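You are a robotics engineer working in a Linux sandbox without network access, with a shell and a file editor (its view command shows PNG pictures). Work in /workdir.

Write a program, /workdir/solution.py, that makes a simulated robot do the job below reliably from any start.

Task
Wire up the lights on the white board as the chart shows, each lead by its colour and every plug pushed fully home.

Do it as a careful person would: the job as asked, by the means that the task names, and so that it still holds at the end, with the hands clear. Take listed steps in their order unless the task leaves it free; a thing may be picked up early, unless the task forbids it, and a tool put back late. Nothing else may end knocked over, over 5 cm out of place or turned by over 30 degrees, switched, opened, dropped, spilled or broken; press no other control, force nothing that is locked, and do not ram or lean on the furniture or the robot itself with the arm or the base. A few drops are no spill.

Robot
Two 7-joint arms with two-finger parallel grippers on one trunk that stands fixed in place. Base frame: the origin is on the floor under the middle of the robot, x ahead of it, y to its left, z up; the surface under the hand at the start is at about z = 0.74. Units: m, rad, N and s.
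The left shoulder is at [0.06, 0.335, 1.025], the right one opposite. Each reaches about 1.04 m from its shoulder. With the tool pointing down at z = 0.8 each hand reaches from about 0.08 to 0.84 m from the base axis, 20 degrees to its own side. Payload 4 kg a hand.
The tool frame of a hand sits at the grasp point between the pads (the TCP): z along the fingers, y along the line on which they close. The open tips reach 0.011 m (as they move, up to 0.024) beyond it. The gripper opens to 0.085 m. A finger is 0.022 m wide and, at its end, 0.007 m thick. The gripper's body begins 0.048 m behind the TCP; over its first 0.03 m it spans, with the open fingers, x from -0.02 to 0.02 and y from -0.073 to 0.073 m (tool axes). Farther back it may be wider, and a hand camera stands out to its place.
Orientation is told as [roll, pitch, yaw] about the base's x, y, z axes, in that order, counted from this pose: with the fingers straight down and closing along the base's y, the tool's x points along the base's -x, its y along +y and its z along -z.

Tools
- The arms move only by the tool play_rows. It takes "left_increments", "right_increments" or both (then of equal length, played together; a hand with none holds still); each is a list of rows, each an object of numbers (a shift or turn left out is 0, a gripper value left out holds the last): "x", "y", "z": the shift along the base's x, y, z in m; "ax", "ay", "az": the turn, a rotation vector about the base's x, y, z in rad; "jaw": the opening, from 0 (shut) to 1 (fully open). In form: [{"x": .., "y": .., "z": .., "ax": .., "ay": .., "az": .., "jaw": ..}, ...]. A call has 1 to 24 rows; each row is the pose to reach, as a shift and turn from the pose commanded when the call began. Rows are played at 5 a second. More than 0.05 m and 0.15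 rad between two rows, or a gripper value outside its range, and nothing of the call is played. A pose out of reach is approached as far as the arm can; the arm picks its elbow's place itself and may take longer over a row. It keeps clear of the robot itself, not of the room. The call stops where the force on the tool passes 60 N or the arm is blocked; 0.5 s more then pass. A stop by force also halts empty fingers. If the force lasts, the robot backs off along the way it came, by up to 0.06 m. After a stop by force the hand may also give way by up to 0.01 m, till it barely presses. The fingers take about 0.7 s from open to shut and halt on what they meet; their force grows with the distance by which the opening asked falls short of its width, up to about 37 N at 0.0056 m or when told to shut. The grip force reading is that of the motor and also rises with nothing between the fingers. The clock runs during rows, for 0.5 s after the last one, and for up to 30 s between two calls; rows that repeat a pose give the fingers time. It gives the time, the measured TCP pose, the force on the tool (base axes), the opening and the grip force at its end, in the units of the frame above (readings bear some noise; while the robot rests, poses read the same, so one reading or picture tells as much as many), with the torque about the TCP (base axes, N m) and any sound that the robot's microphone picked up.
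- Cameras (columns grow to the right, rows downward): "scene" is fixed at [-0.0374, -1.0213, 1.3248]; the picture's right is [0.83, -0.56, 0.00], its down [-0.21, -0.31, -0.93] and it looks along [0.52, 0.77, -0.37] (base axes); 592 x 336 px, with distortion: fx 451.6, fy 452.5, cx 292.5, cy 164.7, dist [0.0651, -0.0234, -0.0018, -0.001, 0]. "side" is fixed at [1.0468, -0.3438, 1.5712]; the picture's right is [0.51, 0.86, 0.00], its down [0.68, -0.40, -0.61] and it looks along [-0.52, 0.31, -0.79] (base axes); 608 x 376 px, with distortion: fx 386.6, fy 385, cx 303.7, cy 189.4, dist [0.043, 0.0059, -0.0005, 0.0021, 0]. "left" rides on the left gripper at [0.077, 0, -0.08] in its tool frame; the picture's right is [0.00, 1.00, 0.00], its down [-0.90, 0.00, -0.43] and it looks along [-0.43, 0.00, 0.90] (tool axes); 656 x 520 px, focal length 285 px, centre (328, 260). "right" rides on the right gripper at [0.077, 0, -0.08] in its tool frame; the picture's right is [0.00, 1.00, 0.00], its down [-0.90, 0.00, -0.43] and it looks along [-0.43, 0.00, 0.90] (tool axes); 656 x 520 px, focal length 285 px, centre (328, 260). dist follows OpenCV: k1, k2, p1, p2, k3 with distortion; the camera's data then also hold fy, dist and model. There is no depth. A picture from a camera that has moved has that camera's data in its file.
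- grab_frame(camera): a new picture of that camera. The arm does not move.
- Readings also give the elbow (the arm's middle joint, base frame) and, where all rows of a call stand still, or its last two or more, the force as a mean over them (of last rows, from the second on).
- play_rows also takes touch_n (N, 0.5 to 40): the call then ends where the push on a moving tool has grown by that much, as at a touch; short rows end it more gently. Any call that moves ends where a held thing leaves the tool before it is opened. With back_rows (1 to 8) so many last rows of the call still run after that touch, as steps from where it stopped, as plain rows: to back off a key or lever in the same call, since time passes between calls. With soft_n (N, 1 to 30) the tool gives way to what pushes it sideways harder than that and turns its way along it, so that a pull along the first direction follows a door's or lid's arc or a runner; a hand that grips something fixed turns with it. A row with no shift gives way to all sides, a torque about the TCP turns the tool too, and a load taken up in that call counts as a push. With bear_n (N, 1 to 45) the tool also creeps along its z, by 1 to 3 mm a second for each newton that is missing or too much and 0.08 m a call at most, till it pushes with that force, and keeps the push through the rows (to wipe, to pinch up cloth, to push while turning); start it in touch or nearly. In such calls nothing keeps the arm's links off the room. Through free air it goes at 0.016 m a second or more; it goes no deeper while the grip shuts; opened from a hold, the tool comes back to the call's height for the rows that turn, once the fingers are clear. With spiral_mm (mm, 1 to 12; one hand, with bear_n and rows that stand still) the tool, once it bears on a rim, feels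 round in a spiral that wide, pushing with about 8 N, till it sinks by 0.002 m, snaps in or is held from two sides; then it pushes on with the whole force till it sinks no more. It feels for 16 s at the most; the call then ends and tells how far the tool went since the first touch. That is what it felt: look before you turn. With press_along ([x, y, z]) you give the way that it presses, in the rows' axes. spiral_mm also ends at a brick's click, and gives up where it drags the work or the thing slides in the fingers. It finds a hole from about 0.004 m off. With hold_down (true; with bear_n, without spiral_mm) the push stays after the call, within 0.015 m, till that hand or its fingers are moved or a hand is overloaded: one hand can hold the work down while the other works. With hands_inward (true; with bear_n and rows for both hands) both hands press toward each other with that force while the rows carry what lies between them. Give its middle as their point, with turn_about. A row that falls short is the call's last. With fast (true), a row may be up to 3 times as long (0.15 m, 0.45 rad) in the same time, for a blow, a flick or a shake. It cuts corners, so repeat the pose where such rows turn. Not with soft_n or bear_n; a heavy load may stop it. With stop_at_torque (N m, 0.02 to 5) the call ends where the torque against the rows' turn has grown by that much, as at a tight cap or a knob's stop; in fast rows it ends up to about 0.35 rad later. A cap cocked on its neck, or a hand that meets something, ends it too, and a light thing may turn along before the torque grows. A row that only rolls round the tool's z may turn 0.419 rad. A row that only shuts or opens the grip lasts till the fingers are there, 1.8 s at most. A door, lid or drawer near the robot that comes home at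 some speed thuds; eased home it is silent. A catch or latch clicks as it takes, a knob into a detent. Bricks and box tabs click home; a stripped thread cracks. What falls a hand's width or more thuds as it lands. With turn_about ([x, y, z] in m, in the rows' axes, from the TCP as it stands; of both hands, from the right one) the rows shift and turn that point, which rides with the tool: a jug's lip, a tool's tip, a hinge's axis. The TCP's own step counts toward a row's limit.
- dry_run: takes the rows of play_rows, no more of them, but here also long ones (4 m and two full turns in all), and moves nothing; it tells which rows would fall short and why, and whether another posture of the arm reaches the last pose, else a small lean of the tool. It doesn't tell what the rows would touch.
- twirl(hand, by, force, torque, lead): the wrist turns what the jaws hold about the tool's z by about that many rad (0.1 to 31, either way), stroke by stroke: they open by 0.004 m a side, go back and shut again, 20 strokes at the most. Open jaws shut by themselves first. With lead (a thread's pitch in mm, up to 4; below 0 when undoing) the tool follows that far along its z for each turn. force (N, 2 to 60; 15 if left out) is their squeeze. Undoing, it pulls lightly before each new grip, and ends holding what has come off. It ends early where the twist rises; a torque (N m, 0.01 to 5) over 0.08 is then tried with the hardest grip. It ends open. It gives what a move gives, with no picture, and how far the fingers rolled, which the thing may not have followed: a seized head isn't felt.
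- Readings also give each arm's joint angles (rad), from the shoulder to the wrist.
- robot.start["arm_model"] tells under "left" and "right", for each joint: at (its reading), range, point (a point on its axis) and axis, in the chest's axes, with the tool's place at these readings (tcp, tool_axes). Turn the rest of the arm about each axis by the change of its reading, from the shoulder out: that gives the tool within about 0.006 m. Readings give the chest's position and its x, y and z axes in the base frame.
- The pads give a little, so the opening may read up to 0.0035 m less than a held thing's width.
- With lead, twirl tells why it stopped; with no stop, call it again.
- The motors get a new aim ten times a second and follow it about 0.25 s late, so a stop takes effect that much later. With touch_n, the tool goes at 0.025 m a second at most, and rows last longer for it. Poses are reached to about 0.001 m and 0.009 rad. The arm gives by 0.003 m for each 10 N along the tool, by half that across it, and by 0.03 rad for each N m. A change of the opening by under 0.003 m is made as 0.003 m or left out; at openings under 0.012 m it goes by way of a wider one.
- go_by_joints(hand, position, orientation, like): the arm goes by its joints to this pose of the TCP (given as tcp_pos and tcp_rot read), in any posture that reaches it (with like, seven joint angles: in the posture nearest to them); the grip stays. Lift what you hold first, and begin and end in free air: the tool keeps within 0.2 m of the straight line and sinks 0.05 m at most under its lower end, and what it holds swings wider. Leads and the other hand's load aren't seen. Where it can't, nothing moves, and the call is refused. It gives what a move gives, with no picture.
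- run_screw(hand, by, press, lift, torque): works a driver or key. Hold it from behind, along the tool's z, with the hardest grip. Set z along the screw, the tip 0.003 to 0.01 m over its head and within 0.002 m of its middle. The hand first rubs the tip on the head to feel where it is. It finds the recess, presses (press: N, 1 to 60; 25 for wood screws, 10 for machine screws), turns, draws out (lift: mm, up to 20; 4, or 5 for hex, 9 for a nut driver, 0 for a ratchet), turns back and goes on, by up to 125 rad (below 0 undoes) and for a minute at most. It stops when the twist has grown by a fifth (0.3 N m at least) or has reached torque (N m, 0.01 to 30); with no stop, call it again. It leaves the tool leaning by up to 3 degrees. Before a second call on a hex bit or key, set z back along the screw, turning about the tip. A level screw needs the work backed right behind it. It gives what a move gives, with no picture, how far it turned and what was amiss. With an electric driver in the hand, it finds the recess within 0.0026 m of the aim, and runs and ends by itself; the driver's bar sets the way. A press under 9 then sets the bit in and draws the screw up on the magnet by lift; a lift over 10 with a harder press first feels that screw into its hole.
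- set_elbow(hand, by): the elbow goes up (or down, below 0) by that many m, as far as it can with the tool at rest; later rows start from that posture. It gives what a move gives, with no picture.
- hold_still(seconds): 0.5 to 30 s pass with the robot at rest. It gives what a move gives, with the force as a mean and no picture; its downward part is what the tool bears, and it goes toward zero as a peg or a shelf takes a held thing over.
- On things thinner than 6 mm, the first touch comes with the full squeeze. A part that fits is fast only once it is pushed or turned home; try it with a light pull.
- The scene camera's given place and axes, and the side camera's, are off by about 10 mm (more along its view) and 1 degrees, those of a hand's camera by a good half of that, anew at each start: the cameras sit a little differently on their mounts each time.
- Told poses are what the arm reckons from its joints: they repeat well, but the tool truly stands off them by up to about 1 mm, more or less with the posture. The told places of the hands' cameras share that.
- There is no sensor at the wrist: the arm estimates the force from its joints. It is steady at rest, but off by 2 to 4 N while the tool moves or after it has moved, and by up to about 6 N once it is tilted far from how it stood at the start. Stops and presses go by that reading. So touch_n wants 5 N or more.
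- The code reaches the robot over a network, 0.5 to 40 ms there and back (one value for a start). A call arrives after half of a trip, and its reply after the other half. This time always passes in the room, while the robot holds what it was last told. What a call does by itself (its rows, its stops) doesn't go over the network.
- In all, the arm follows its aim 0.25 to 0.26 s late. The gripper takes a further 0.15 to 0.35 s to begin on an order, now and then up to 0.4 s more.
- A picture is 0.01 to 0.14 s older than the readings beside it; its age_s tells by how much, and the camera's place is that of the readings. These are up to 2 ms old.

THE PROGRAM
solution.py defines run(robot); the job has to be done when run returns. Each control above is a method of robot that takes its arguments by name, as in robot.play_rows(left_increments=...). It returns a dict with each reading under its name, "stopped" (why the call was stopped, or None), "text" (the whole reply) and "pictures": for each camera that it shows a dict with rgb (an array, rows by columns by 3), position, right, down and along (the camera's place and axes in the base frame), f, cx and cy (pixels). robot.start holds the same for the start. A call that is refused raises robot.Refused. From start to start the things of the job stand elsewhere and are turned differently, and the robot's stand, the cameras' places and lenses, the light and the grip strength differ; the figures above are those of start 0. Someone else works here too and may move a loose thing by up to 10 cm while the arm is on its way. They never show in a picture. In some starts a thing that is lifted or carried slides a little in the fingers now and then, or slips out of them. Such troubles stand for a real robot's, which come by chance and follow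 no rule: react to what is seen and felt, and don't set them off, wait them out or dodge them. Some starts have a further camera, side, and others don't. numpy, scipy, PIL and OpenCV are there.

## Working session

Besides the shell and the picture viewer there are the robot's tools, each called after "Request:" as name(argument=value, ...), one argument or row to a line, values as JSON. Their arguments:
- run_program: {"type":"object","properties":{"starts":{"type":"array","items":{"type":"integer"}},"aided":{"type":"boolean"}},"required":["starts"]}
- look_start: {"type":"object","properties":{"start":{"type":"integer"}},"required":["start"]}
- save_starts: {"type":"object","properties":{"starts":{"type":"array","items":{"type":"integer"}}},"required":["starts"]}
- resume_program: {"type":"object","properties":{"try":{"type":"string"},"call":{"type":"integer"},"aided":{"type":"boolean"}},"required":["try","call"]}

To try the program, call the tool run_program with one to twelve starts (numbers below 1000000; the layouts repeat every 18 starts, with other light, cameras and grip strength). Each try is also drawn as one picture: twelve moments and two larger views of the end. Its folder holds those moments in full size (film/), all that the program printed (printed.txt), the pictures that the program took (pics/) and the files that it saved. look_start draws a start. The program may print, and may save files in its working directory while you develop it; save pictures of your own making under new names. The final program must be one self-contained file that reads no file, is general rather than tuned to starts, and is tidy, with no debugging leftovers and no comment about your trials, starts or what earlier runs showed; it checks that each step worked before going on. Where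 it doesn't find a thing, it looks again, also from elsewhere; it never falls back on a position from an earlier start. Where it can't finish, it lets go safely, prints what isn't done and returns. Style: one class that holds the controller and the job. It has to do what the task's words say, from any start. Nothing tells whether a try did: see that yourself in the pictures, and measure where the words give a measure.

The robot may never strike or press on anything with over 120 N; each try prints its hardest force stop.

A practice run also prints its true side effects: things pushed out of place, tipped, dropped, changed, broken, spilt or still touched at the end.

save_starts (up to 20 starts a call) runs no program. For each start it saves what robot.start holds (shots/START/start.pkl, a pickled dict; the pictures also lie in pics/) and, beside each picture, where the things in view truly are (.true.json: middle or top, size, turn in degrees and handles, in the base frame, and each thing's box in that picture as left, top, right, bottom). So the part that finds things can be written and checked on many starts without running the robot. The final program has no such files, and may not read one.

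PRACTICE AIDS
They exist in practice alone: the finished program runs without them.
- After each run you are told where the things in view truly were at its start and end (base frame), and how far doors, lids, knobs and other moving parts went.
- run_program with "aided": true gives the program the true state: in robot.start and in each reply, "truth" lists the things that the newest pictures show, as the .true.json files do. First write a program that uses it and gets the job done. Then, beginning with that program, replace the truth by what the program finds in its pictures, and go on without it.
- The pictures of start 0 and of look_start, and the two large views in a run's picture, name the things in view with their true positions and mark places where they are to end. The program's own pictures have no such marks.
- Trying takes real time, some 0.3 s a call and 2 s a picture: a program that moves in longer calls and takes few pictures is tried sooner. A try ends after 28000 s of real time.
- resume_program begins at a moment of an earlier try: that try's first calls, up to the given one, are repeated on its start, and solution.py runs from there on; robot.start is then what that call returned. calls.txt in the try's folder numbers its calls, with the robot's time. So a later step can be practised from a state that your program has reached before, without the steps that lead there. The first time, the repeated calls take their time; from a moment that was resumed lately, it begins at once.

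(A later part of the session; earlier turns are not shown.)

Request:
run_program(
  starts=[8,9,10,11,12,13,14,15,16,17],
  aided=true,
)

```text
start 8: the program ran to its end; ended at 443 s after 421 calls; force stops 0; side effects: none; picture: runs/010_start8/film.png
truly, at the start (base frame, m): black lead middle [0.658, 0.043, 0.743]; black plug middle [0.663, 0.295, 0.746], turned -25.0 degrees; black plug middle [0.652, -0.209, 0.746], turned -151.0 degrees; blue lead middle [0.551, 0.135, 0.743]; blue plug middle [0.59, 0.384, 0.746], turned -139.0 degrees; blue plug middle [0.512, -0.114, 0.746], turned -146.0 degrees; red lead middle [0.679, 0.182, 0.743]; red plug middle [0.673, 0.434, 0.746], turned -135.0 degrees; red plug middle [0.685, -0.069, 0.746], turned -88.0 degrees; yellow lead middle [0.577, 0.063, 0.743]; yellow plug middle [0.622, 0.311, 0.746], turned -130.0 degrees; yellow plug middle [0.532, -0.184, 0.746], turned -56.0 degrees
truly, at the end (base frame, m): black lead middle [0.591, 0.203, 0.753]; black plug middle [0.722, 0.255, 0.771], turned 5.0 degrees; black plug middle [0.721, 0.152, 0.77], turned -99.0 degrees; blue lead middle [0.595, 0.028, 0.754]; blue plug middle [0.722, 0.114, 0.771], turned 112.0 degrees; blue plug middle [0.722, -0.07, 0.771], turned 164.0 degrees; red lead middle [0.616, 0.237, 0.753]; red plug middle [0.722, 0.395, 0.771], turned -87.0 degrees; red plug middle [0.722, 0.076, 0.771], turned -92.0 degrees; yellow lead middle [0.601, -0.078, 0.753]; yellow plug middle [0.722, 0.038, 0.771], turned -92.0 degrees; yellow plug middle [0.722, -0.195, 0.771], turned -1.0 degrees
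8 seated 421 calls

start 9: the program ran to its end; ended at 483 s after 460 calls; force stops 0; side effects: none; picture: runs/010_start9/film.png
truly, at the start (base frame, m): black lead middle [0.603, 0.003, 0.743]; black plug middle [0.604, 0.253, 0.746], turned -28.0 degrees; black plug middle [0.568, -0.245, 0.746], turned -143.0 degrees; blue lead middle [0.509, 0.046, 0.743]; blue plug middle [0.494, 0.294, 0.746], turned -53.0 degrees; blue plug middle [0.523, -0.204, 0.746], turned -117.0 degrees; red lead middle [0.58, 0.148, 0.745]; red plug middle [0.598, 0.4, 0.746], turned -6.0 degrees; red plug middle [0.557, -0.103, 0.746], turned 176.0 degrees; yellow lead middle [0.506, 0.115, 0.744]; yellow plug middle [0.528, 0.363, 0.746], turned -155.0 degrees; yellow plug middle [0.453, -0.129, 0.746], turned 37.0 degrees; wiring chart middle [0.866, 0.032, 0.873], turned -90.0 degrees
truly, at the end (base frame, m): black lead middle [0.492, 0.201, 0.752]; black plug middle [0.622, 0.255, 0.771], turned 19.0 degrees; black plug middle [0.622, 0.152, 0.771], turned -91.0 degrees; blue lead middle [0.495, 0.026, 0.754]; blue plug middle [0.622, 0.114, 0.771], turned 132.0 degrees; blue plug middle [0.622, -0.07, 0.771], turned -154.0 degrees; red lead middle [0.514, 0.237, 0.757]; red plug middle [0.622, 0.395, 0.771], turned -90.0 degrees; red plug middle [0.622, 0.076, 0.771], turned -90.0 degrees; yellow lead middle [0.501, -0.079, 0.754]; yellow plug middle [0.622, 0.038, 0.771], turned 163.0 degrees; yellow plug middle [0.622, -0.195, 0.771], turned -142.0 degrees
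8 seated 460 calls

start 10: the program ran to its end; ended at 482 s after 459 calls; force stops 0; side effects: none; picture: runs/010_start10/film.png
truly, at the start (base frame, m): black lead middle [0.555, -0.093, 0.744]; black plug middle [0.539, 0.156, 0.746], turned 0.0 degrees; black plug middle [0.548, -0.338, 0.746], turned -171.0 degrees; blue lead middle [0.446, 0.011, 0.743]; blue plug middle [0.482, 0.26, 0.746], turned -139.0 degrees; blue plug middle [0.41, -0.238, 0.746], turned -145.0 degrees; red lead middle [0.591, -0.07, 0.743]; red plug middle [0.573, 0.182, 0.746], turned -135.0 degrees; red plug middle [0.609, -0.321, 0.746], turned -105.0 degrees; yellow lead middle [0.555, 0.013, 0.743]; yellow plug middle [0.573, 0.263, 0.746], turned 72.0 degrees; yellow plug middle [0.524, -0.237, 0.746], turned 43.0 degrees
truly, at the end (base frame, m): black lead middle [0.491, 0.051, 0.753]; black plug middle [0.622, 0.105, 0.771], turned -145.0 degrees; black plug middle [0.622, 0.002, 0.77], turned 178.0 degrees; blue lead middle [0.495, -0.123, 0.754]; blue plug middle [0.622, -0.036, 0.771], turned 9.0 degrees; blue plug middle [0.622, -0.22, 0.771], turned -75.0 degrees; red lead middle [0.516, 0.087, 0.753]; red plug middle [0.622, 0.245, 0.771], turned -160.0 degrees; red plug middle [0.622, -0.074, 0.771], turned -124.0 degrees; yellow lead middle [0.501, -0.228, 0.753]; yellow plug middle [0.622, -0.112, 0.771], turned -87.0 degrees; yellow plug middle [0.622, -0.345, 0.771], turned 16.0 degrees; wiring chart middle [0.872, -0.143, 0.873], turned -92.0 degrees
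8 seated 459 calls

start 11: the program ran to its end; ended at 474 s after 462 calls; force stops 0; side effects: none; picture: runs/010_start11/film.png
truly, at the start (base frame, m): black lead middle [0.558, -0.101, 0.743]; black plug middle [0.554, 0.144, 0.748], turned -161.0 degrees; black plug middle [0.527, -0.349, 0.746], turned -13.0 degrees; blue lead middle [0.476, 0.003, 0.743]; blue plug middle [0.486, 0.255, 0.746], turned -133.0 degrees; blue plug middle [0.466, -0.248, 0.746], turned -139.0 degrees; red lead middle [0.534, -0.032, 0.744]; red plug middle [0.545, 0.218, 0.746], turned 100.0 degrees; red plug middle [0.507, -0.278, 0.746], turned -108.0 degrees; yellow lead middle [0.555, 0.073, 0.744]; yellow plug middle [0.602, 0.318, 0.746], turned -107.0 degrees; yellow plug middle [0.495, -0.169, 0.746], turned -152.0 degrees; wiring chart middle [0.874, -0.117, 0.873], turned -89.0 degrees
truly, at the end (base frame, m): black lead middle [0.523, 0.081, 0.753]; black plug middle [0.622, 0.155, 0.771], turned 93.0 degrees; black plug middle [0.622, 0.052, 0.771], turned 102.0 degrees; blue lead middle [0.496, -0.073, 0.754]; blue plug middle [0.622, 0.014, 0.771], turned -158.0 degrees; blue plug middle [0.622, -0.17, 0.771], turned 124.0 degrees; red lead middle [0.515, 0.135, 0.753]; red plug middle [0.622, 0.295, 0.771], turned 51.0 degrees; red plug middle [0.622, -0.024, 0.771], turned 99.0 degrees; yellow lead middle [0.561, -0.111, 0.755]; yellow plug middle [0.622, -0.062, 0.771], turned 85.0 degrees; yellow plug middle [0.621, -0.294, 0.771], turned -87.0 degrees; wiring chart middle [0.874, -0.117, 0.873], turned -89.0 degrees
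8 seated 462 calls

start 12: the program ran to its end; ended at 428 s after 424 calls; force stops 0; side effects: none; picture: runs/010_start12/film.png
truly, at the start (base frame, m): black lead middle [0.555, -0.052, 0.743]; black plug middle [0.551, 0.2, 0.746], turned -23.0 degrees; black plug middle [0.559, -0.304, 0.746], turned -149.0 degrees; blue lead middle [0.511, -0.214, 0.743]; blue plug middle [0.501, 0.036, 0.746], turned -139.0 degrees; blue plug middle [0.513, -0.466, 0.746], turned -131.0 degrees; red lead middle [0.585, 0.053, 0.743]; red plug middle [0.593, 0.304, 0.746], turned -139.0 degrees; red plug middle [0.576, -0.199, 0.746], turned -91.0 degrees; yellow lead middle [0.477, -0.068, 0.743]; yellow plug middle [0.457, 0.182, 0.746], turned -156.0 degrees; yellow plug middle [0.521, -0.313, 0.746], turned -172.0 degrees
truly, at the end (base frame, m): black lead middle [0.491, 0.05, 0.753]; black plug middle [0.622, 0.105, 0.771], turned -19.0 degrees; black plug middle [0.622, 0.002, 0.771], turned -157.0 degrees; blue lead middle [0.496, -0.121, 0.752]; blue plug middle [0.622, -0.036, 0.771], turned 36.0 degrees; blue plug middle [0.622, -0.22, 0.77], turned 179.0 degrees; red lead middle [0.516, 0.087, 0.752]; red plug middle [0.621, 0.245, 0.77], turned 13.0 degrees; red plug middle [0.622, -0.074, 0.771], turned -150.0 degrees; yellow lead middle [0.501, -0.229, 0.754]; yellow plug middle [0.622, -0.112, 0.771], turned -171.0 degrees; yellow plug middle [0.622, -0.345, 0.771], turned 162.0 degrees
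8 seated 424 calls

start 13: the program ran to its end; ended at 429 s after 421 calls; force stops 0; side effects: none; picture: runs/010_start13/film.png
truly, at the start (base frame, m): black lead middle [0.581, -0.07, 0.743]; black plug middle [0.6, 0.181, 0.746], turned -40.0 degrees; black plug middle [0.578, -0.321, 0.746], turned -98.0 degrees; blue lead middle [0.514, 0.028, 0.743]; blue plug middle [0.503, 0.28, 0.746], turned -128.0 degrees; blue plug middle [0.525, -0.223, 0.746], turned -134.0 degrees; red lead middle [0.619, 0.034, 0.743]; red plug middle [0.607, 0.285, 0.746], turned 162.0 degrees; red plug middle [0.64, -0.217, 0.746], turned 63.0 degrees; yellow lead middle [0.598, -0.051, 0.744]; yellow plug middle [0.553, 0.195, 0.746], turned 18.0 degrees; yellow plug middle [0.647, -0.297, 0.746], turned -85.0 degrees
truly, at the end (base frame, m): black lead middle [0.542, 0.049, 0.752]; black plug middle [0.672, 0.105, 0.771], turned 17.0 degrees; black plug middle [0.672, 0.002, 0.771], turned -168.0 degrees; blue lead middle [0.545, -0.123, 0.755]; blue plug middle [0.672, -0.036, 0.771], turned 124.0 degrees; blue plug middle [0.672, -0.22, 0.771], turned 19.0 degrees; red lead middle [0.565, 0.086, 0.756]; red plug middle [0.672, 0.245, 0.771], turned -165.0 degrees; red plug middle [0.672, -0.074, 0.771], turned 170.0 degrees; yellow lead middle [0.551, -0.229, 0.753]; yellow plug middle [0.672, -0.112, 0.771], turned -90.0 degrees; yellow plug middle [0.672, -0.345, 0.771], turned -75.0 degrees
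8 seated 421 calls

start 14: the program ran to its end; ended at 484 s after 460 calls; force stops 0; side effects: none; picture: runs/010_start14/film.png
truly, at the start (base frame, m): black lead middle [0.566, 0.027, 0.743]; black plug middle [0.539, 0.277, 0.746], turned -14.0 degrees; black plug middle [0.592, -0.223, 0.746], turned -150.0 degrees; blue lead middle [0.462, 0.013, 0.743]; blue plug middle [0.442, 0.264, 0.746], turned -126.0 degrees; blue plug middle [0.483, -0.238, 0.746], turned -132.0 degrees; red lead middle [0.587, 0.159, 0.743]; red plug middle [0.578, 0.411, 0.746], turned -140.0 degrees; red plug middle [0.596, -0.092, 0.746], turned 83.0 degrees; yellow lead middle [0.604, 0.241, 0.743]; yellow plug middle [0.6, 0.493, 0.746], turned 90.0 degrees; yellow plug middle [0.607, -0.011, 0.746], turned 79.0 degrees
truly, at the end (base frame, m): black lead middle [0.491, 0.2, 0.752]; black plug middle [0.621, 0.255, 0.77], turned 2.0 degrees; black plug middle [0.622, 0.152, 0.771], turned -89.0 degrees; blue lead middle [0.495, 0.027, 0.753]; blue plug middle [0.621, 0.114, 0.77], turned 0.0 degrees; blue plug middle [0.621, -0.07, 0.77], turned -175.0 degrees; red lead middle [0.516, 0.237, 0.753]; red plug middle [0.622, 0.395, 0.771], turned 166.0 degrees; red plug middle [0.622, 0.076, 0.771], turned -90.0 degrees; yellow lead middle [0.501, -0.078, 0.753]; yellow plug middle [0.622, 0.038, 0.771], turned -6.0 degrees; yellow plug middle [0.622, -0.195, 0.771], turned -155.0 degrees
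8 seated 460 calls

start 15: the program ran to its end; ended at 476 s after 460 calls; force stops 0; side effects: none; picture: runs/010_start15/film.png
truly, at the start (base frame, m): black lead middle [0.542, -0.063, 0.743]; black plug middle [0.552, 0.188, 0.746], turned -26.0 degrees; black plug middle [0.531, -0.315, 0.746], turned -152.0 degrees; blue lead middle [0.476, -0.11, 0.743]; blue plug middle [0.462, 0.141, 0.746], turned -127.0 degrees; blue plug middle [0.489, -0.362, 0.746], turned -134.0 degrees; red lead middle [0.598, 0.082, 0.743]; red plug middle [0.588, 0.334, 0.746], turned -134.0 degrees; red plug middle [0.608, -0.169, 0.746], turned -87.0 degrees; yellow lead middle [0.529, 0.007, 0.743]; yellow plug middle [0.545, 0.258, 0.746], turned -124.0 degrees; yellow plug middle [0.513, -0.244, 0.746], turned -50.0 degrees
truly, at the end (base frame, m): black lead middle [0.491, 0.1, 0.753]; black plug middle [0.622, 0.155, 0.771], turned 52.0 degrees; black plug middle [0.622, 0.052, 0.771], turned 136.0 degrees; blue lead middle [0.496, -0.072, 0.754]; blue plug middle [0.622, 0.014, 0.771], turned -134.0 degrees; blue plug middle [0.622, -0.17, 0.771], turned -57.0 degrees; red lead middle [0.516, 0.137, 0.753]; red plug middle [0.622, 0.295, 0.771], turned -139.0 degrees; red plug middle [0.622, -0.024, 0.771], turned 133.0 degrees; yellow lead middle [0.501, -0.178, 0.753]; yellow plug middle [0.622, -0.062, 0.771], turned -99.0 degrees; yellow plug middle [0.622, -0.295, 0.771], turned 84.0 degrees
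8 seated 460 calls

start 16: the program ran to its end; ended at 474 s after 460 calls; force stops 0; side effects: none; picture: runs/010_start16/film.png
truly, at the start (base frame, m): black lead middle [0.57, -0.09, 0.743]; black plug middle [0.568, 0.162, 0.746], turned -19.0 degrees; black plug middle [0.573, -0.342, 0.746], turned -155.0 degrees; blue lead middle [0.472, -0.068, 0.743]; blue plug middle [0.409, 0.176, 0.746], turned 145.0 degrees; blue plug middle [0.535, -0.311, 0.746], turned -144.0 degrees; red lead middle [0.601, 0.085, 0.743]; red plug middle [0.592, 0.336, 0.746], turned -136.0 degrees; red plug middle [0.61, -0.167, 0.746], turned -99.0 degrees; yellow lead middle [0.538, 0.006, 0.743]; yellow plug middle [0.559, 0.256, 0.746], turned 156.0 degrees; yellow plug middle [0.498, -0.242, 0.746], turned -107.0 degrees
truly, at the end (base frame, m): black lead middle [0.491, 0.099, 0.753]; black plug middle [0.622, 0.155, 0.771], turned -12.0 degrees; black plug middle [0.622, 0.052, 0.771], turned -152.0 degrees; blue lead middle [0.496, -0.073, 0.753]; blue plug middle [0.622, 0.014, 0.771], turned 4.0 degrees; blue plug middle [0.622, -0.17, 0.771], turned -2.0 degrees; red lead middle [0.516, 0.137, 0.753]; red plug middle [0.622, 0.295, 0.771], turned 7.0 degrees; red plug middle [0.622, -0.024, 0.771], turned -92.0 degrees; yellow lead middle [0.501, -0.179, 0.753]; yellow plug middle [0.621, -0.062, 0.77], turned 3.0 degrees; yellow plug middle [0.622, -0.295, 0.771], turned 20.0 degrees
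8 seated 460 calls

start 17: the program ran to its end; ended at 483 s after 462 calls; force stops 0; side effects: none; picture: runs/010_start17/film.png
truly, at the start (base frame, m): black lead middle [0.557, -0.019, 0.745]; black plug middle [0.563, 0.233, 0.747], turned -93.0 degrees; black plug middle [0.549, -0.27, 0.746], turned 23.0 degrees; blue lead middle [0.546, -0.09, 0.743]; blue plug middle [0.478, 0.152, 0.746], turned -119.0 degrees; blue plug middle [0.614, -0.332, 0.746], turned -87.0 degrees; red lead middle [0.579, 0.062, 0.744]; red plug middle [0.589, 0.312, 0.746], turned 0.0 degrees; red plug middle [0.547, -0.184, 0.746], turned -107.0 degrees; yellow lead middle [0.573, 0.059, 0.744]; yellow plug middle [0.541, 0.307, 0.746], turned 9.0 degrees; yellow plug middle [0.607, -0.19, 0.746], turned -158.0 degrees
truly, at the end (base frame, m): black lead middle [0.491, 0.15, 0.754]; black plug middle [0.622, 0.205, 0.771], turned -162.0 degrees; black plug middle [0.622, 0.102, 0.771], turned -98.0 degrees; blue lead middle [0.5, -0.051, 0.751]; blue plug middle [0.622, 0.064, 0.771], turned -33.0 degrees; blue plug middle [0.622, -0.12, 0.771], turned -147.0 degrees; red lead middle [0.518, 0.178, 0.753]; red plug middle [0.622, 0.345, 0.771], turned 5.0 degrees; red plug middle [0.622, 0.026, 0.771], turned 106.0 degrees; yellow lead middle [0.531, -0.083, 0.758]; yellow plug middle [0.622, -0.012, 0.771], turned 157.0 degrees; yellow plug middle [0.622, -0.245, 0.771], turned -159.0 degrees
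8 seated 462 calls
```

```bash
cd /workdir && python an.py 010 | grep -v "grip .* 0\.[23]\|grip.* -0\.[23]"
```

```text
== runs/010_start8 7 surveys
   137 near left black 0.65 [0.6633 0.2947 0.746 ] 1.57 [0.     0.0004 0.    ]
== runs/010_start9 8 surveys
   141 grip left red [ 0.0032 - 0.0 -0.15 ['0.0015', '0.0125']
== runs/010_start10 8 surveys
== runs/010_start11 8 surveys
== runs/010_start12 7 surveys
== runs/010_start13 7 surveys
   147 grip right yellow [ 0.00 0.0 0.150 ['0.0015', '0.0125']
   226 seat OUT 0.77 -0.0014 -0.0004
== runs/010_start14 8 surveys
   147 grip right red [ 0.0027  0.0 0.150 ['0.0015', '0.0125']
   179 grip left yellow [ 0.003 0.0 -0.15 ['0.0015', '0.0125']
   392 seat OUT 0.74 0.0014 -0.0
== runs/010_start15 8 surveys
   393 seat PANTRY 0.83 0.0014 -0.0004
   slide 356 right (4.0 -1.4 -20.1) (3.2 -1.1 -19.7) (2.0 -0.1 -20.8)
== runs/010_start16 8 surveys
   442 seat C 0.87 0.0018 0.0004
== runs/010_start17 8 surveys
```

View /workdir/runs/010_start11/film.png

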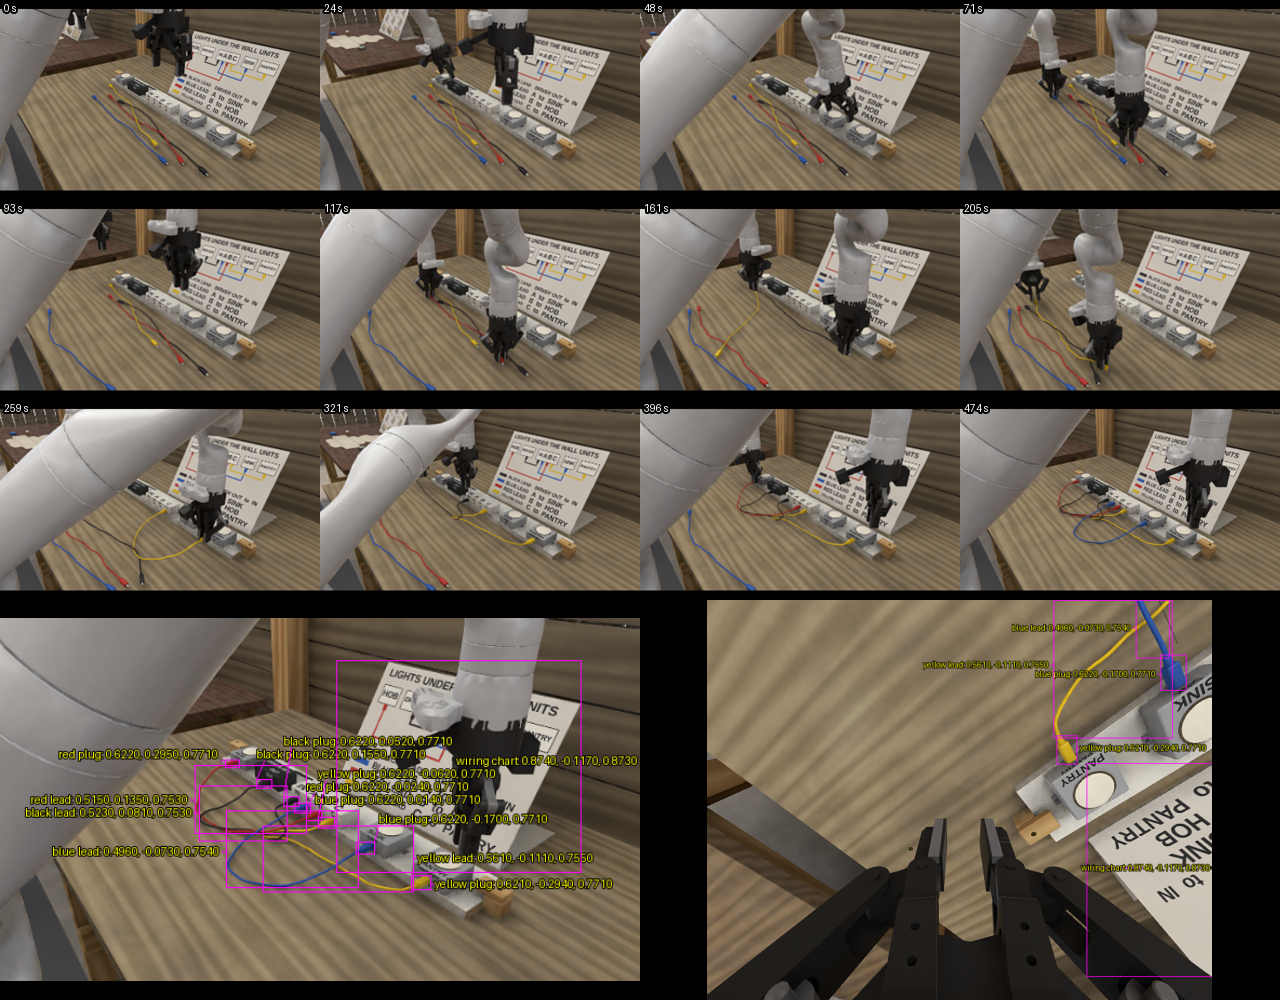

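Request:
run_program(
  starts=[1001,1002,1003,1004,1005,1006,1007,1008,1009,1010,1011,1012],
)

```text
start 1001: the program ran to its end; ended at 545 s after 459 calls; force stops 0; side effects: none; picture: runs/011_start1001/film.png
truly, at the start (base frame, m): black lead middle [0.558, -0.101, 0.743]; black plug middle [0.554, 0.144, 0.748], turned -161.0 degrees; black plug middle [0.527, -0.349, 0.746], turned -13.0 degrees; blue lead middle [0.476, 0.003, 0.743]; blue plug middle [0.486, 0.255, 0.746], turned -133.0 degrees; blue plug middle [0.466, -0.248, 0.746], turned -139.0 degrees; red lead middle [0.534, -0.032, 0.744]; red plug middle [0.545, 0.218, 0.746], turned 100.0 degrees; red plug middle [0.507, -0.278, 0.746], turned -108.0 degrees; yellow lead middle [0.555, 0.073, 0.744]; yellow plug middle [0.602, 0.318, 0.746], turned -107.0 degrees; yellow plug middle [0.495, -0.169, 0.746], turned -152.0 degrees
truly, at the end (base frame, m): black lead middle [0.527, 0.088, 0.752]; black plug middle [0.622, 0.155, 0.771], turned 28.0 degrees; black plug middle [0.622, 0.052, 0.771], turned 122.0 degrees; blue lead middle [0.496, -0.072, 0.754]; blue plug middle [0.622, 0.014, 0.771], turned 82.0 degrees; blue plug middle [0.622, -0.17, 0.771], turned -96.0 degrees; red lead middle [0.515, 0.137, 0.753]; red plug middle [0.622, 0.295, 0.771], turned -99.0 degrees; red plug middle [0.622, -0.024, 0.77], turned 174.0 degrees; yellow lead middle [0.56, -0.11, 0.757]; yellow plug middle [0.622, -0.062, 0.771], turned 1.0 degrees; yellow plug middle [0.622, -0.294, 0.771], turned 95.0 degrees; wiring chart middle [0.874, -0.117, 0.873], turned -89.0 degrees
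8 seated 459 calls

start 1002: the program ran to its end; ended at 486 s after 423 calls; force stops 0; side effects: none; picture: runs/011_start1002/film.png
truly, at the start (base frame, m): black lead middle [0.555, -0.052, 0.743]; black plug middle [0.551, 0.2, 0.746], turned -23.0 degrees; black plug middle [0.559, -0.304, 0.746], turned -149.0 degrees; blue lead middle [0.511, -0.214, 0.743]; blue plug middle [0.501, 0.036, 0.746], turned -139.0 degrees; blue plug middle [0.513, -0.466, 0.746], turned -131.0 degrees; red lead middle [0.585, 0.053, 0.743]; red plug middle [0.593, 0.304, 0.746], turned -139.0 degrees; red plug middle [0.576, -0.199, 0.746], turned -91.0 degrees; yellow lead middle [0.477, -0.068, 0.743]; yellow plug middle [0.457, 0.182, 0.746], turned -156.0 degrees; yellow plug middle [0.521, -0.313, 0.746], turned -172.0 degrees
truly, at the end (base frame, m): black lead middle [0.491, 0.049, 0.753]; black plug middle [0.622, 0.105, 0.771], turned -6.0 degrees; black plug middle [0.622, 0.002, 0.771], turned -125.0 degrees; blue lead middle [0.496, -0.121, 0.753]; blue plug middle [0.622, -0.036, 0.771], turned -73.0 degrees; blue plug middle [0.622, -0.22, 0.771], turned -175.0 degrees; red lead middle [0.516, 0.087, 0.753]; red plug middle [0.622, 0.245, 0.771], turned 124.0 degrees; red plug middle [0.622, -0.074, 0.771], turned 172.0 degrees; yellow lead middle [0.501, -0.23, 0.754]; yellow plug middle [0.622, -0.112, 0.771], turned -85.0 degrees; yellow plug middle [0.622, -0.345, 0.771], turned 123.0 degrees
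8 seated 423 calls

start 1003: the program did not end by itself; ended at 250 s after 237 calls; force stops 0; side effects: none; picture: runs/011_start1003/film.png
truly, at the start (base frame, m): black lead middle [0.581, -0.07, 0.743]; black plug middle [0.6, 0.181, 0.746], turned -40.0 degrees; black plug middle [0.578, -0.32, 0.746], turned -98.0 degrees; blue lead middle [0.514, 0.028, 0.743]; blue plug middle [0.503, 0.28, 0.746], turned -128.0 degrees; blue plug middle [0.525, -0.223, 0.746], turned -134.0 degrees; red lead middle [0.619, 0.034, 0.743]; red plug middle [0.607, 0.285, 0.746], turned 162.0 degrees; red plug middle [0.64, -0.217, 0.746], turned 63.0 degrees; yellow lead middle [0.598, -0.051, 0.744]; yellow plug middle [0.553, 0.195, 0.746], turned 18.0 degrees; yellow plug middle [0.647, -0.297, 0.746], turned -85.0 degrees
truly, at the end (base frame, m): black lead middle [0.541, 0.05, 0.753]; black plug middle [0.671, 0.105, 0.77], turned 8.0 degrees; black plug middle [0.672, 0.002, 0.771], turned -141.0 degrees; blue lead middle [0.297, 0.001, 0.743]; blue plug middle [0.324, 0.246, 0.746], turned -82.0 degrees; blue plug middle [0.326, -0.247, 0.746], turned -110.0 degrees; red lead middle [0.331, 0.002, 0.743]; red plug middle [0.36, 0.246, 0.746], turned -111.0 degrees; red plug middle [0.36, -0.246, 0.746], turned -76.0 degrees; yellow lead middle [0.37, 0.0, 0.743]; yellow plug middle [0.395, 0.247, 0.746], turned -77.0 degrees; yellow plug middle [0.394, -0.247, 0.746], turned -106.0 degrees

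start 1004: the program ran to its end; ended at 557 s after 460 calls; force stops 0; side effects: none; picture: runs/011_start1004/film.png
truly, at the start (base frame, m): black lead middle [0.566, 0.027, 0.743]; black plug middle [0.539, 0.277, 0.746], turned -14.0 degrees; black plug middle [0.591, -0.224, 0.746], turned -150.0 degrees; blue lead middle [0.462, 0.013, 0.743]; blue plug middle [0.442, 0.264, 0.746], turned -126.0 degrees; blue plug middle [0.483, -0.238, 0.746], turned -132.0 degrees; red lead middle [0.587, 0.159, 0.743]; red plug middle [0.578, 0.411, 0.746], turned -140.0 degrees; red plug middle [0.596, -0.093, 0.746], turned 83.0 degrees; yellow lead middle [0.604, 0.241, 0.743]; yellow plug middle [0.6, 0.492, 0.746], turned 90.0 degrees; yellow plug middle [0.607, -0.011, 0.746], turned 79.0 degrees
truly, at the end (base frame, m): black lead middle [0.491, 0.2, 0.754]; black plug middle [0.622, 0.255, 0.771], turned 98.0 degrees; black plug middle [0.622, 0.152, 0.771], turned -89.0 degrees; blue lead middle [0.496, 0.027, 0.754]; blue plug middle [0.622, 0.114, 0.771], turned 66.0 degrees; blue plug middle [0.622, -0.07, 0.771], turned -123.0 degrees; red lead middle [0.516, 0.237, 0.753]; red plug middle [0.622, 0.395, 0.771], turned 56.0 degrees; red plug middle [0.622, 0.076, 0.771], turned -91.0 degrees; yellow lead middle [0.501, -0.078, 0.753]; yellow plug middle [0.622, 0.038, 0.771], turned -76.0 degrees; yellow plug middle [0.622, -0.195, 0.771], turned 154.0 degrees
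8 seated 460 calls

start 1005: the program ran to its end; ended at 523 s after 461 calls; force stops 0; side effects: none; picture: runs/011_start1005/film.png
truly, at the start (base frame, m): black lead middle [0.542, -0.063, 0.743]; black plug middle [0.552, 0.188, 0.746], turned -26.0 degrees; black plug middle [0.531, -0.315, 0.746], turned -152.0 degrees; blue lead middle [0.476, -0.111, 0.743]; blue plug middle [0.463, 0.141, 0.746], turned -127.0 degrees; blue plug middle [0.489, -0.362, 0.746], turned -134.0 degrees; red lead middle [0.598, 0.082, 0.743]; red plug middle [0.588, 0.334, 0.746], turned -134.0 degrees; red plug middle [0.608, -0.17, 0.746], turned -87.0 degrees; yellow lead middle [0.529, 0.007, 0.743]; yellow plug middle [0.546, 0.258, 0.746], turned -124.0 degrees; yellow plug middle [0.513, -0.244, 0.746], turned -50.0 degrees
truly, at the end (base frame, m): black lead middle [0.491, 0.099, 0.752]; black plug middle [0.621, 0.155, 0.77], turned 0.0 degrees; black plug middle [0.622, 0.052, 0.771], turned 134.0 degrees; blue lead middle [0.495, -0.072, 0.754]; blue plug middle [0.622, 0.014, 0.771], turned 22.0 degrees; blue plug middle [0.622, -0.17, 0.771], turned -174.0 degrees; red lead middle [0.516, 0.137, 0.752]; red plug middle [0.622, 0.295, 0.77], turned 9.0 degrees; red plug middle [0.622, -0.024, 0.771], turned -93.0 degrees; yellow lead middle [0.501, -0.178, 0.752]; yellow plug middle [0.622, -0.062, 0.771], turned 107.0 degrees; yellow plug middle [0.621, -0.295, 0.77], turned -176.0 degrees
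8 seated 461 calls

start 1006: the program ran to its end; ended at 522 s after 460 calls; force stops 0; side effects: none; picture: runs/011_start1006/film.png
truly, at the start (base frame, m): black lead middle [0.57, -0.09, 0.743]; black plug middle [0.568, 0.162, 0.746], turned -19.0 degrees; black plug middle [0.573, -0.341, 0.746], turned -155.0 degrees; blue lead middle [0.473, -0.067, 0.743]; blue plug middle [0.408, 0.176, 0.746], turned 145.0 degrees; blue plug middle [0.535, -0.311, 0.746], turned -144.0 degrees; red lead middle [0.601, 0.085, 0.743]; red plug middle [0.592, 0.336, 0.746], turned -136.0 degrees; red plug middle [0.61, -0.167, 0.746], turned -99.0 degrees; yellow lead middle [0.538, 0.006, 0.743]; yellow plug middle [0.559, 0.256, 0.746], turned 156.0 degrees; yellow plug middle [0.498, -0.242, 0.746], turned -107.0 degrees
truly, at the end (base frame, m): black lead middle [0.491, 0.1, 0.753]; black plug middle [0.622, 0.155, 0.771], turned 46.0 degrees; black plug middle [0.622, 0.052, 0.771], turned -170.0 degrees; blue lead middle [0.496, -0.072, 0.753]; blue plug middle [0.622, 0.014, 0.771], turned -122.0 degrees; blue plug middle [0.622, -0.17, 0.771], turned -121.0 degrees; red lead middle [0.516, 0.137, 0.753]; red plug middle [0.622, 0.295, 0.771], turned -10.0 degrees; red plug middle [0.622, -0.024, 0.771], turned -14.0 degrees; yellow lead middle [0.501, -0.179, 0.754]; yellow plug middle [0.622, -0.062, 0.771], turned -127.0 degrees; yellow plug middle [0.622, -0.295, 0.771], turned -28.0 degrees
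8 seated 460 calls

start 1007: the program ran to its end; ended at 559 s after 459 calls; force stops 0; side effects: none; picture: runs/011_start1007/film.png
truly, at the start (base frame, m): black lead middle [0.557, -0.019, 0.745]; black plug middle [0.563, 0.232, 0.747], turned -93.0 degrees; black plug middle [0.549, -0.271, 0.746], turned 23.0 degrees; blue lead middle [0.546, -0.09, 0.743]; blue plug middle [0.478, 0.152, 0.746], turned -119.0 degrees; blue plug middle [0.614, -0.332, 0.746], turned -87.0 degrees; red lead middle [0.579, 0.062, 0.744]; red plug middle [0.589, 0.312, 0.746], turned 0.0 degrees; red plug middle [0.547, -0.184, 0.746], turned -107.0 degrees; yellow lead middle [0.573, 0.058, 0.744]; yellow plug middle [0.541, 0.307, 0.746], turned 9.0 degrees; yellow plug middle [0.607, -0.19, 0.746], turned -159.0 degrees
truly, at the end (base frame, m): black lead middle [0.492, 0.15, 0.752]; black plug middle [0.622, 0.205, 0.771], turned -106.0 degrees; black plug middle [0.622, 0.102, 0.771], turned -83.0 degrees; blue lead middle [0.497, -0.023, 0.753]; blue plug middle [0.622, 0.064, 0.771], turned -107.0 degrees; blue plug middle [0.622, -0.12, 0.771], turned 67.0 degrees; red lead middle [0.519, 0.176, 0.758]; red plug middle [0.622, 0.345, 0.771], turned 82.0 degrees; red plug middle [0.622, 0.026, 0.771], turned 2.0 degrees; yellow lead middle [0.522, -0.093, 0.756]; yellow plug middle [0.622, -0.012, 0.771], turned 142.0 degrees; yellow plug middle [0.622, -0.245, 0.771], turned 176.0 degrees
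8 seated 459 calls

start 1008: the program ran to its end; ended at 576 s after 479 calls; force stops 0; side effects: none; picture: runs/011_start1008/film.png
truly, at the start (base frame, m): black lead middle [0.657, -0.121, 0.743]; black plug middle [0.653, 0.131, 0.746], turned 40.0 degrees; black plug middle [0.661, -0.372, 0.746], turned -162.0 degrees; blue lead middle [0.514, -0.147, 0.743]; blue plug middle [0.462, 0.1, 0.746], turned -119.0 degrees; blue plug middle [0.566, -0.393, 0.746], turned -125.0 degrees; red lead middle [0.631, -0.001, 0.744]; red plug middle [0.607, 0.249, 0.746], turned 170.0 degrees; red plug middle [0.647, -0.251, 0.746], turned -14.0 degrees; yellow lead middle [0.612, 0.053, 0.743]; yellow plug middle [0.652, 0.299, 0.746], turned -131.0 degrees; yellow plug middle [0.569, -0.193, 0.746], turned -94.0 degrees
truly, at the end (base frame, m): black lead middle [0.542, 0.05, 0.752]; black plug middle [0.672, 0.105, 0.771], turned 4.0 degrees; black plug middle [0.672, 0.002, 0.771], turned 156.0 degrees; blue lead middle [0.545, -0.124, 0.755]; blue plug middle [0.672, -0.036, 0.771], turned 124.0 degrees; blue plug middle [0.672, -0.22, 0.771], turned 41.0 degrees; red lead middle [0.565, 0.087, 0.757]; red plug middle [0.672, 0.245, 0.771], turned 84.0 degrees; red plug middle [0.672, -0.074, 0.771], turned 167.0 degrees; yellow lead middle [0.551, -0.228, 0.753]; yellow plug middle [0.672, -0.112, 0.771], turned -91.0 degrees; yellow plug middle [0.672, -0.345, 0.771], turned 86.0 degrees
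8 seated 479 calls

start 1009: the program ran to its end; ended at 486 s after 423 calls; force stops 0; side effects: none; picture: runs/011_start1009/film.png
truly, at the start (base frame, m): black lead middle [0.563, -0.029, 0.743]; black plug middle [0.538, 0.221, 0.746], turned -37.0 degrees; black plug middle [0.587, -0.28, 0.746], turned -134.0 degrees; blue lead middle [0.482, -0.097, 0.744]; blue plug middle [0.503, 0.149, 0.746], turned -136.0 degrees; blue plug middle [0.498, -0.347, 0.746], turned -80.0 degrees; red lead middle [0.582, 0.049, 0.743]; red plug middle [0.59, 0.3, 0.746], turned -133.0 degrees; red plug middle [0.574, -0.203, 0.746], turned -92.0 degrees; yellow lead middle [0.465, 0.089, 0.743]; yellow plug middle [0.472, 0.335, 0.746], turned 0.0 degrees; yellow plug middle [0.536, -0.148, 0.746], turned 109.0 degrees
truly, at the end (base frame, m): black lead middle [0.492, 0.1, 0.752]; black plug middle [0.622, 0.155, 0.771], turned -89.0 degrees; black plug middle [0.622, 0.052, 0.771], turned -111.0 degrees; blue lead middle [0.495, -0.073, 0.755]; blue plug middle [0.622, 0.014, 0.771], turned -97.0 degrees; blue plug middle [0.622, -0.17, 0.771], turned -104.0 degrees; red lead middle [0.515, 0.137, 0.756]; red plug middle [0.622, 0.295, 0.771], turned 98.0 degrees; red plug middle [0.622, -0.024, 0.771], turned -93.0 degrees; yellow lead middle [0.502, -0.178, 0.753]; yellow plug middle [0.622, -0.062, 0.771], turned -23.0 degrees; yellow plug middle [0.622, -0.295, 0.771], turned -103.0 degrees
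8 seated 423 calls

start 1010: the program ran to its end; ended at 550 s after 462 calls; force stops 0; side effects: none; picture: runs/011_start1010/film.png
truly, at the start (base frame, m): black lead middle [0.573, -0.079, 0.743]; black plug middle [0.544, 0.171, 0.746], turned -12.0 degrees; black plug middle [0.602, -0.329, 0.746], turned -151.0 degrees; blue lead middle [0.507, -0.147, 0.744]; blue plug middle [0.444, 0.096, 0.746], turned 165.0 degrees; blue plug middle [0.552, -0.393, 0.746], turned -12.0 degrees; red lead middle [0.586, 0.054, 0.743]; red plug middle [0.569, 0.305, 0.746], turned -135.0 degrees; red plug middle [0.604, -0.198, 0.746], turned -99.0 degrees; yellow lead middle [0.5, -0.022, 0.743]; yellow plug middle [0.529, 0.226, 0.746], turned -96.0 degrees; yellow plug middle [0.457, -0.267, 0.746], turned -91.0 degrees
truly, at the end (base frame, m): black lead middle [0.491, 0.101, 0.753]; black plug middle [0.622, 0.155, 0.771], turned -112.0 degrees; black plug middle [0.621, 0.052, 0.77], turned -173.0 degrees; blue lead middle [0.495, -0.073, 0.753]; blue plug middle [0.622, 0.014, 0.771], turned 5.0 degrees; blue plug middle [0.622, -0.17, 0.77], turned -176.0 degrees; red lead middle [0.516, 0.137, 0.753]; red plug middle [0.622, 0.295, 0.771], turned 58.0 degrees; red plug middle [0.622, -0.024, 0.771], turned 83.0 degrees; yellow lead middle [0.501, -0.178, 0.753]; yellow plug middle [0.622, -0.062, 0.771], turned -48.0 degrees; yellow plug middle [0.622, -0.295, 0.771], turned -85.0 degrees
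8 seated 462 calls

start 1011: the program ran to its end; ended at 511 s after 422 calls; force stops 0; side effects: none; picture: runs/011_start1011/film.png
truly, at the start (base frame, m): black lead middle [0.564, -0.15, 0.743]; black plug middle [0.554, 0.102, 0.746], turned 66.0 degrees; black plug middle [0.572, -0.402, 0.746], turned 121.0 degrees; blue lead middle [0.466, -0.071, 0.743]; blue plug middle [0.419, 0.177, 0.746], turned -120.0 degrees; blue plug middle [0.513, -0.318, 0.746], turned -126.0 degrees; red lead middle [0.586, 0.011, 0.743]; red plug middle [0.586, 0.258, 0.746], turned -72.0 degrees; red plug middle [0.585, -0.236, 0.746], turned 14.0 degrees; yellow lead middle [0.597, 0.086, 0.744]; yellow plug middle [0.608, 0.338, 0.746], turned 97.0 degrees; yellow plug middle [0.586, -0.165, 0.746], turned 164.0 degrees
truly, at the end (base frame, m): black lead middle [0.491, 0.05, 0.752]; black plug middle [0.621, 0.105, 0.77], turned -3.0 degrees; black plug middle [0.622, 0.002, 0.771], turned -151.0 degrees; blue lead middle [0.495, -0.123, 0.753]; blue plug middle [0.622, -0.036, 0.77], turned -1.0 degrees; blue plug middle [0.622, -0.22, 0.771], turned -164.0 degrees; red lead middle [0.516, 0.087, 0.753]; red plug middle [0.622, 0.245, 0.771], turned -57.0 degrees; red plug middle [0.622, -0.074, 0.771], turned 46.0 degrees; yellow lead middle [0.501, -0.229, 0.752]; yellow plug middle [0.621, -0.112, 0.77], turned -57.0 degrees; yellow plug middle [0.622, -0.345, 0.771], turned -95.0 degrees
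8 seated 422 calls

start 1012: the program ran to its end; ended at 552 s after 461 calls; force stops 0; side effects: none; picture: runs/011_start1012/film.png
truly, at the start (base frame, m): black lead middle [0.59, -0.105, 0.743]; black plug middle [0.583, 0.146, 0.746], turned -52.0 degrees; black plug middle [0.591, -0.357, 0.746], turned -124.0 degrees; blue lead middle [0.519, -0.058, 0.743]; blue plug middle [0.536, 0.193, 0.746], turned -134.0 degrees; blue plug middle [0.503, -0.309, 0.746], turned -140.0 degrees; red lead middle [0.636, -0.017, 0.743]; red plug middle [0.619, 0.235, 0.746], turned -140.0 degrees; red plug middle [0.653, -0.268, 0.746], turned -106.0 degrees; yellow lead middle [0.589, 0.047, 0.744]; yellow plug middle [0.603, 0.295, 0.746], turned -154.0 degrees; yellow plug middle [0.574, -0.198, 0.746], turned -144.0 degrees
truly, at the end (base frame, m): black lead middle [0.541, 0.05, 0.754]; black plug middle [0.672, 0.105, 0.771], turned 156.0 degrees; black plug middle [0.672, 0.002, 0.771], turned 29.0 degrees; blue lead middle [0.546, -0.122, 0.754]; blue plug middle [0.672, -0.036, 0.771], turned -56.0 degrees; blue plug middle [0.672, -0.22, 0.771], turned 81.0 degrees; red lead middle [0.566, 0.087, 0.753]; red plug middle [0.672, 0.245, 0.771], turned 170.0 degrees; red plug middle [0.672, -0.074, 0.771], turned -133.0 degrees; yellow lead middle [0.551, -0.228, 0.753]; yellow plug middle [0.672, -0.112, 0.771], turned -87.0 degrees; yellow plug middle [0.672, -0.345, 0.771], turned 90.0 degrees
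8 seated 461 calls
```

```bash
cd /workdir; ls -la runs/011_start1003 | head -20; cat runs/011_start1003/printed.txt | tail; tail -8 runs/011_start1003/calls.txt | cut -c1-200; ls -la --time-style=full-iso runs/011_start1003/pics | tail -4;  ls -la --time-style=full-iso runs/011_start1004 | head; nproc; free -g | head -2
```

```text
total 1544
drwxr-xr-x  4 agent agent    4096 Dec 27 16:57 .
drwxr-xr-x 39 agent agent    4096 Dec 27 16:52 ..
-rw-r--r--  1 agent agent    5137 Jan  1  1970 calls.txt
drwxr-xr-x  2 agent agent    4096 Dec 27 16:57 film
-rw-r--r--  1 agent agent 1514951 Jan  1  1970 film.png
drwxr-xr-x  2 agent agent    4096 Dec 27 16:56 pics
-rw-r--r--  1 agent agent       0 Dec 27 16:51 printed.txt
-rw-r--r--  1 agent agent   39392 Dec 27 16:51 solution.py
230 245.0 s grab_frame
231 246.1 s hold_still
232 246.1 s grab_frame
233 248.3 s play_rows
234 249.3 s hold_still
235 249.3 s grab_frame
236 250.4 s hold_still
237 250.4 s grab_frame
-rw-r--r-- 1 agent agent    193 1970-01-01 00:00:00.000000000 +0000 268_left.json
-rw-r--r-- 1 agent agent 436952 1970-01-01 00:00:00.000000000 +0000 268_left.png
-rw-r--r-- 1 agent agent    194 1970-01-01 00:00:00.000000000 +0000 270_right.json
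-rw-r--r-- 1 agent agent 395086 1970-01-01 00:00:00.000000000 +0000 270_right.png
total 48620
drwxr-xr-x  4 agent agent     4096 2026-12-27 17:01:18.721773307 +0000 .
drwxr-xr-x 39 agent agent     4096 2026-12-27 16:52:23.245753736 +0000 ..
-rw-r--r--  1 agent agent    10157 1970-01-01 00:00:00.000000000 +0000 calls.txt
drwxr-xr-x  2 agent agent     4096 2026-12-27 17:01:18.669773305 +0000 film
-rw-r--r--  1 agent agent  1569429 1970-01-01 00:00:00.000000000 +0000 film.png
-rw-r--r--  1 agent agent     5110 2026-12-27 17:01:08.560456002 +0000 notes.txt
drwxr-xr-x  2 agent agent    12288 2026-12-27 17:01:04.837772800 +0000 pics
-rw-r--r--  1 agent agent       19 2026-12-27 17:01:06.993772879 +0000 printed.txt
-rw-r--r--  1 agent agent 48119387 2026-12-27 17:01:08.553772936 +0000 rec.pkl
2
               total        used        free      shared  buff/cache   available
Mem:               3           0           3           0           0           3
```

```bash
cd /workdir && mv runs/011_start1003 runs/x011_1003 && python an.py 011 | grep -v "grip .* 0\.[123]\|grip.* -0\.[123]"; mv runs/x011_1003 runs/011_start1003
```

```text
== runs/011_start1001 8 surveys
== runs/011_start1002 7 surveys
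== runs/011_start1004 8 surveys
== runs/011_start1005 8 surveys
   393 seat PANTRY 0.82 0.0014 0.0004
== runs/011_start1006 8 surveys
== runs/011_start1007 8 surveys
== runs/011_start1008 8 surveys
   181 near right black 0.63 [ 0.6614 -0.3724  0.746 ] -1.57 [0.     0.0006 0.    ]
   191 near right black 0.6 [ 0.6626 -0.3722  0.746 ] -1.57 [0.0012 0.0002 0.    ]
   201 near right black 0.63 [ 0.6622 -0.3722  0.746 ] -1.54 [-0.0004  0.      0.    ]
== runs/011_start1009 7 surveys
== runs/011_start1010 8 surveys
== runs/011_start1011 7 surveys
   99 near left black 0.61 [0.5549 0.1012 0.746 ] 1.61 [0.0006 0.0004 0.    ]
   179 grip left red [ 0.003    -0.0 -0.05 ['0.0015', '0.0125']
   274 seat C 0.83 0.0014 -0.0
   354 seat OUT 0.77 0.0018 -0.0
== runs/011_start1012 8 surveys
   219 near right red 0.88 [ 0.4288 -0.2469  0.746 ] -1.34 [-0.003  0.003  0.   ]
   328 seat OUT 0.76 -0.0014 -0.0
```

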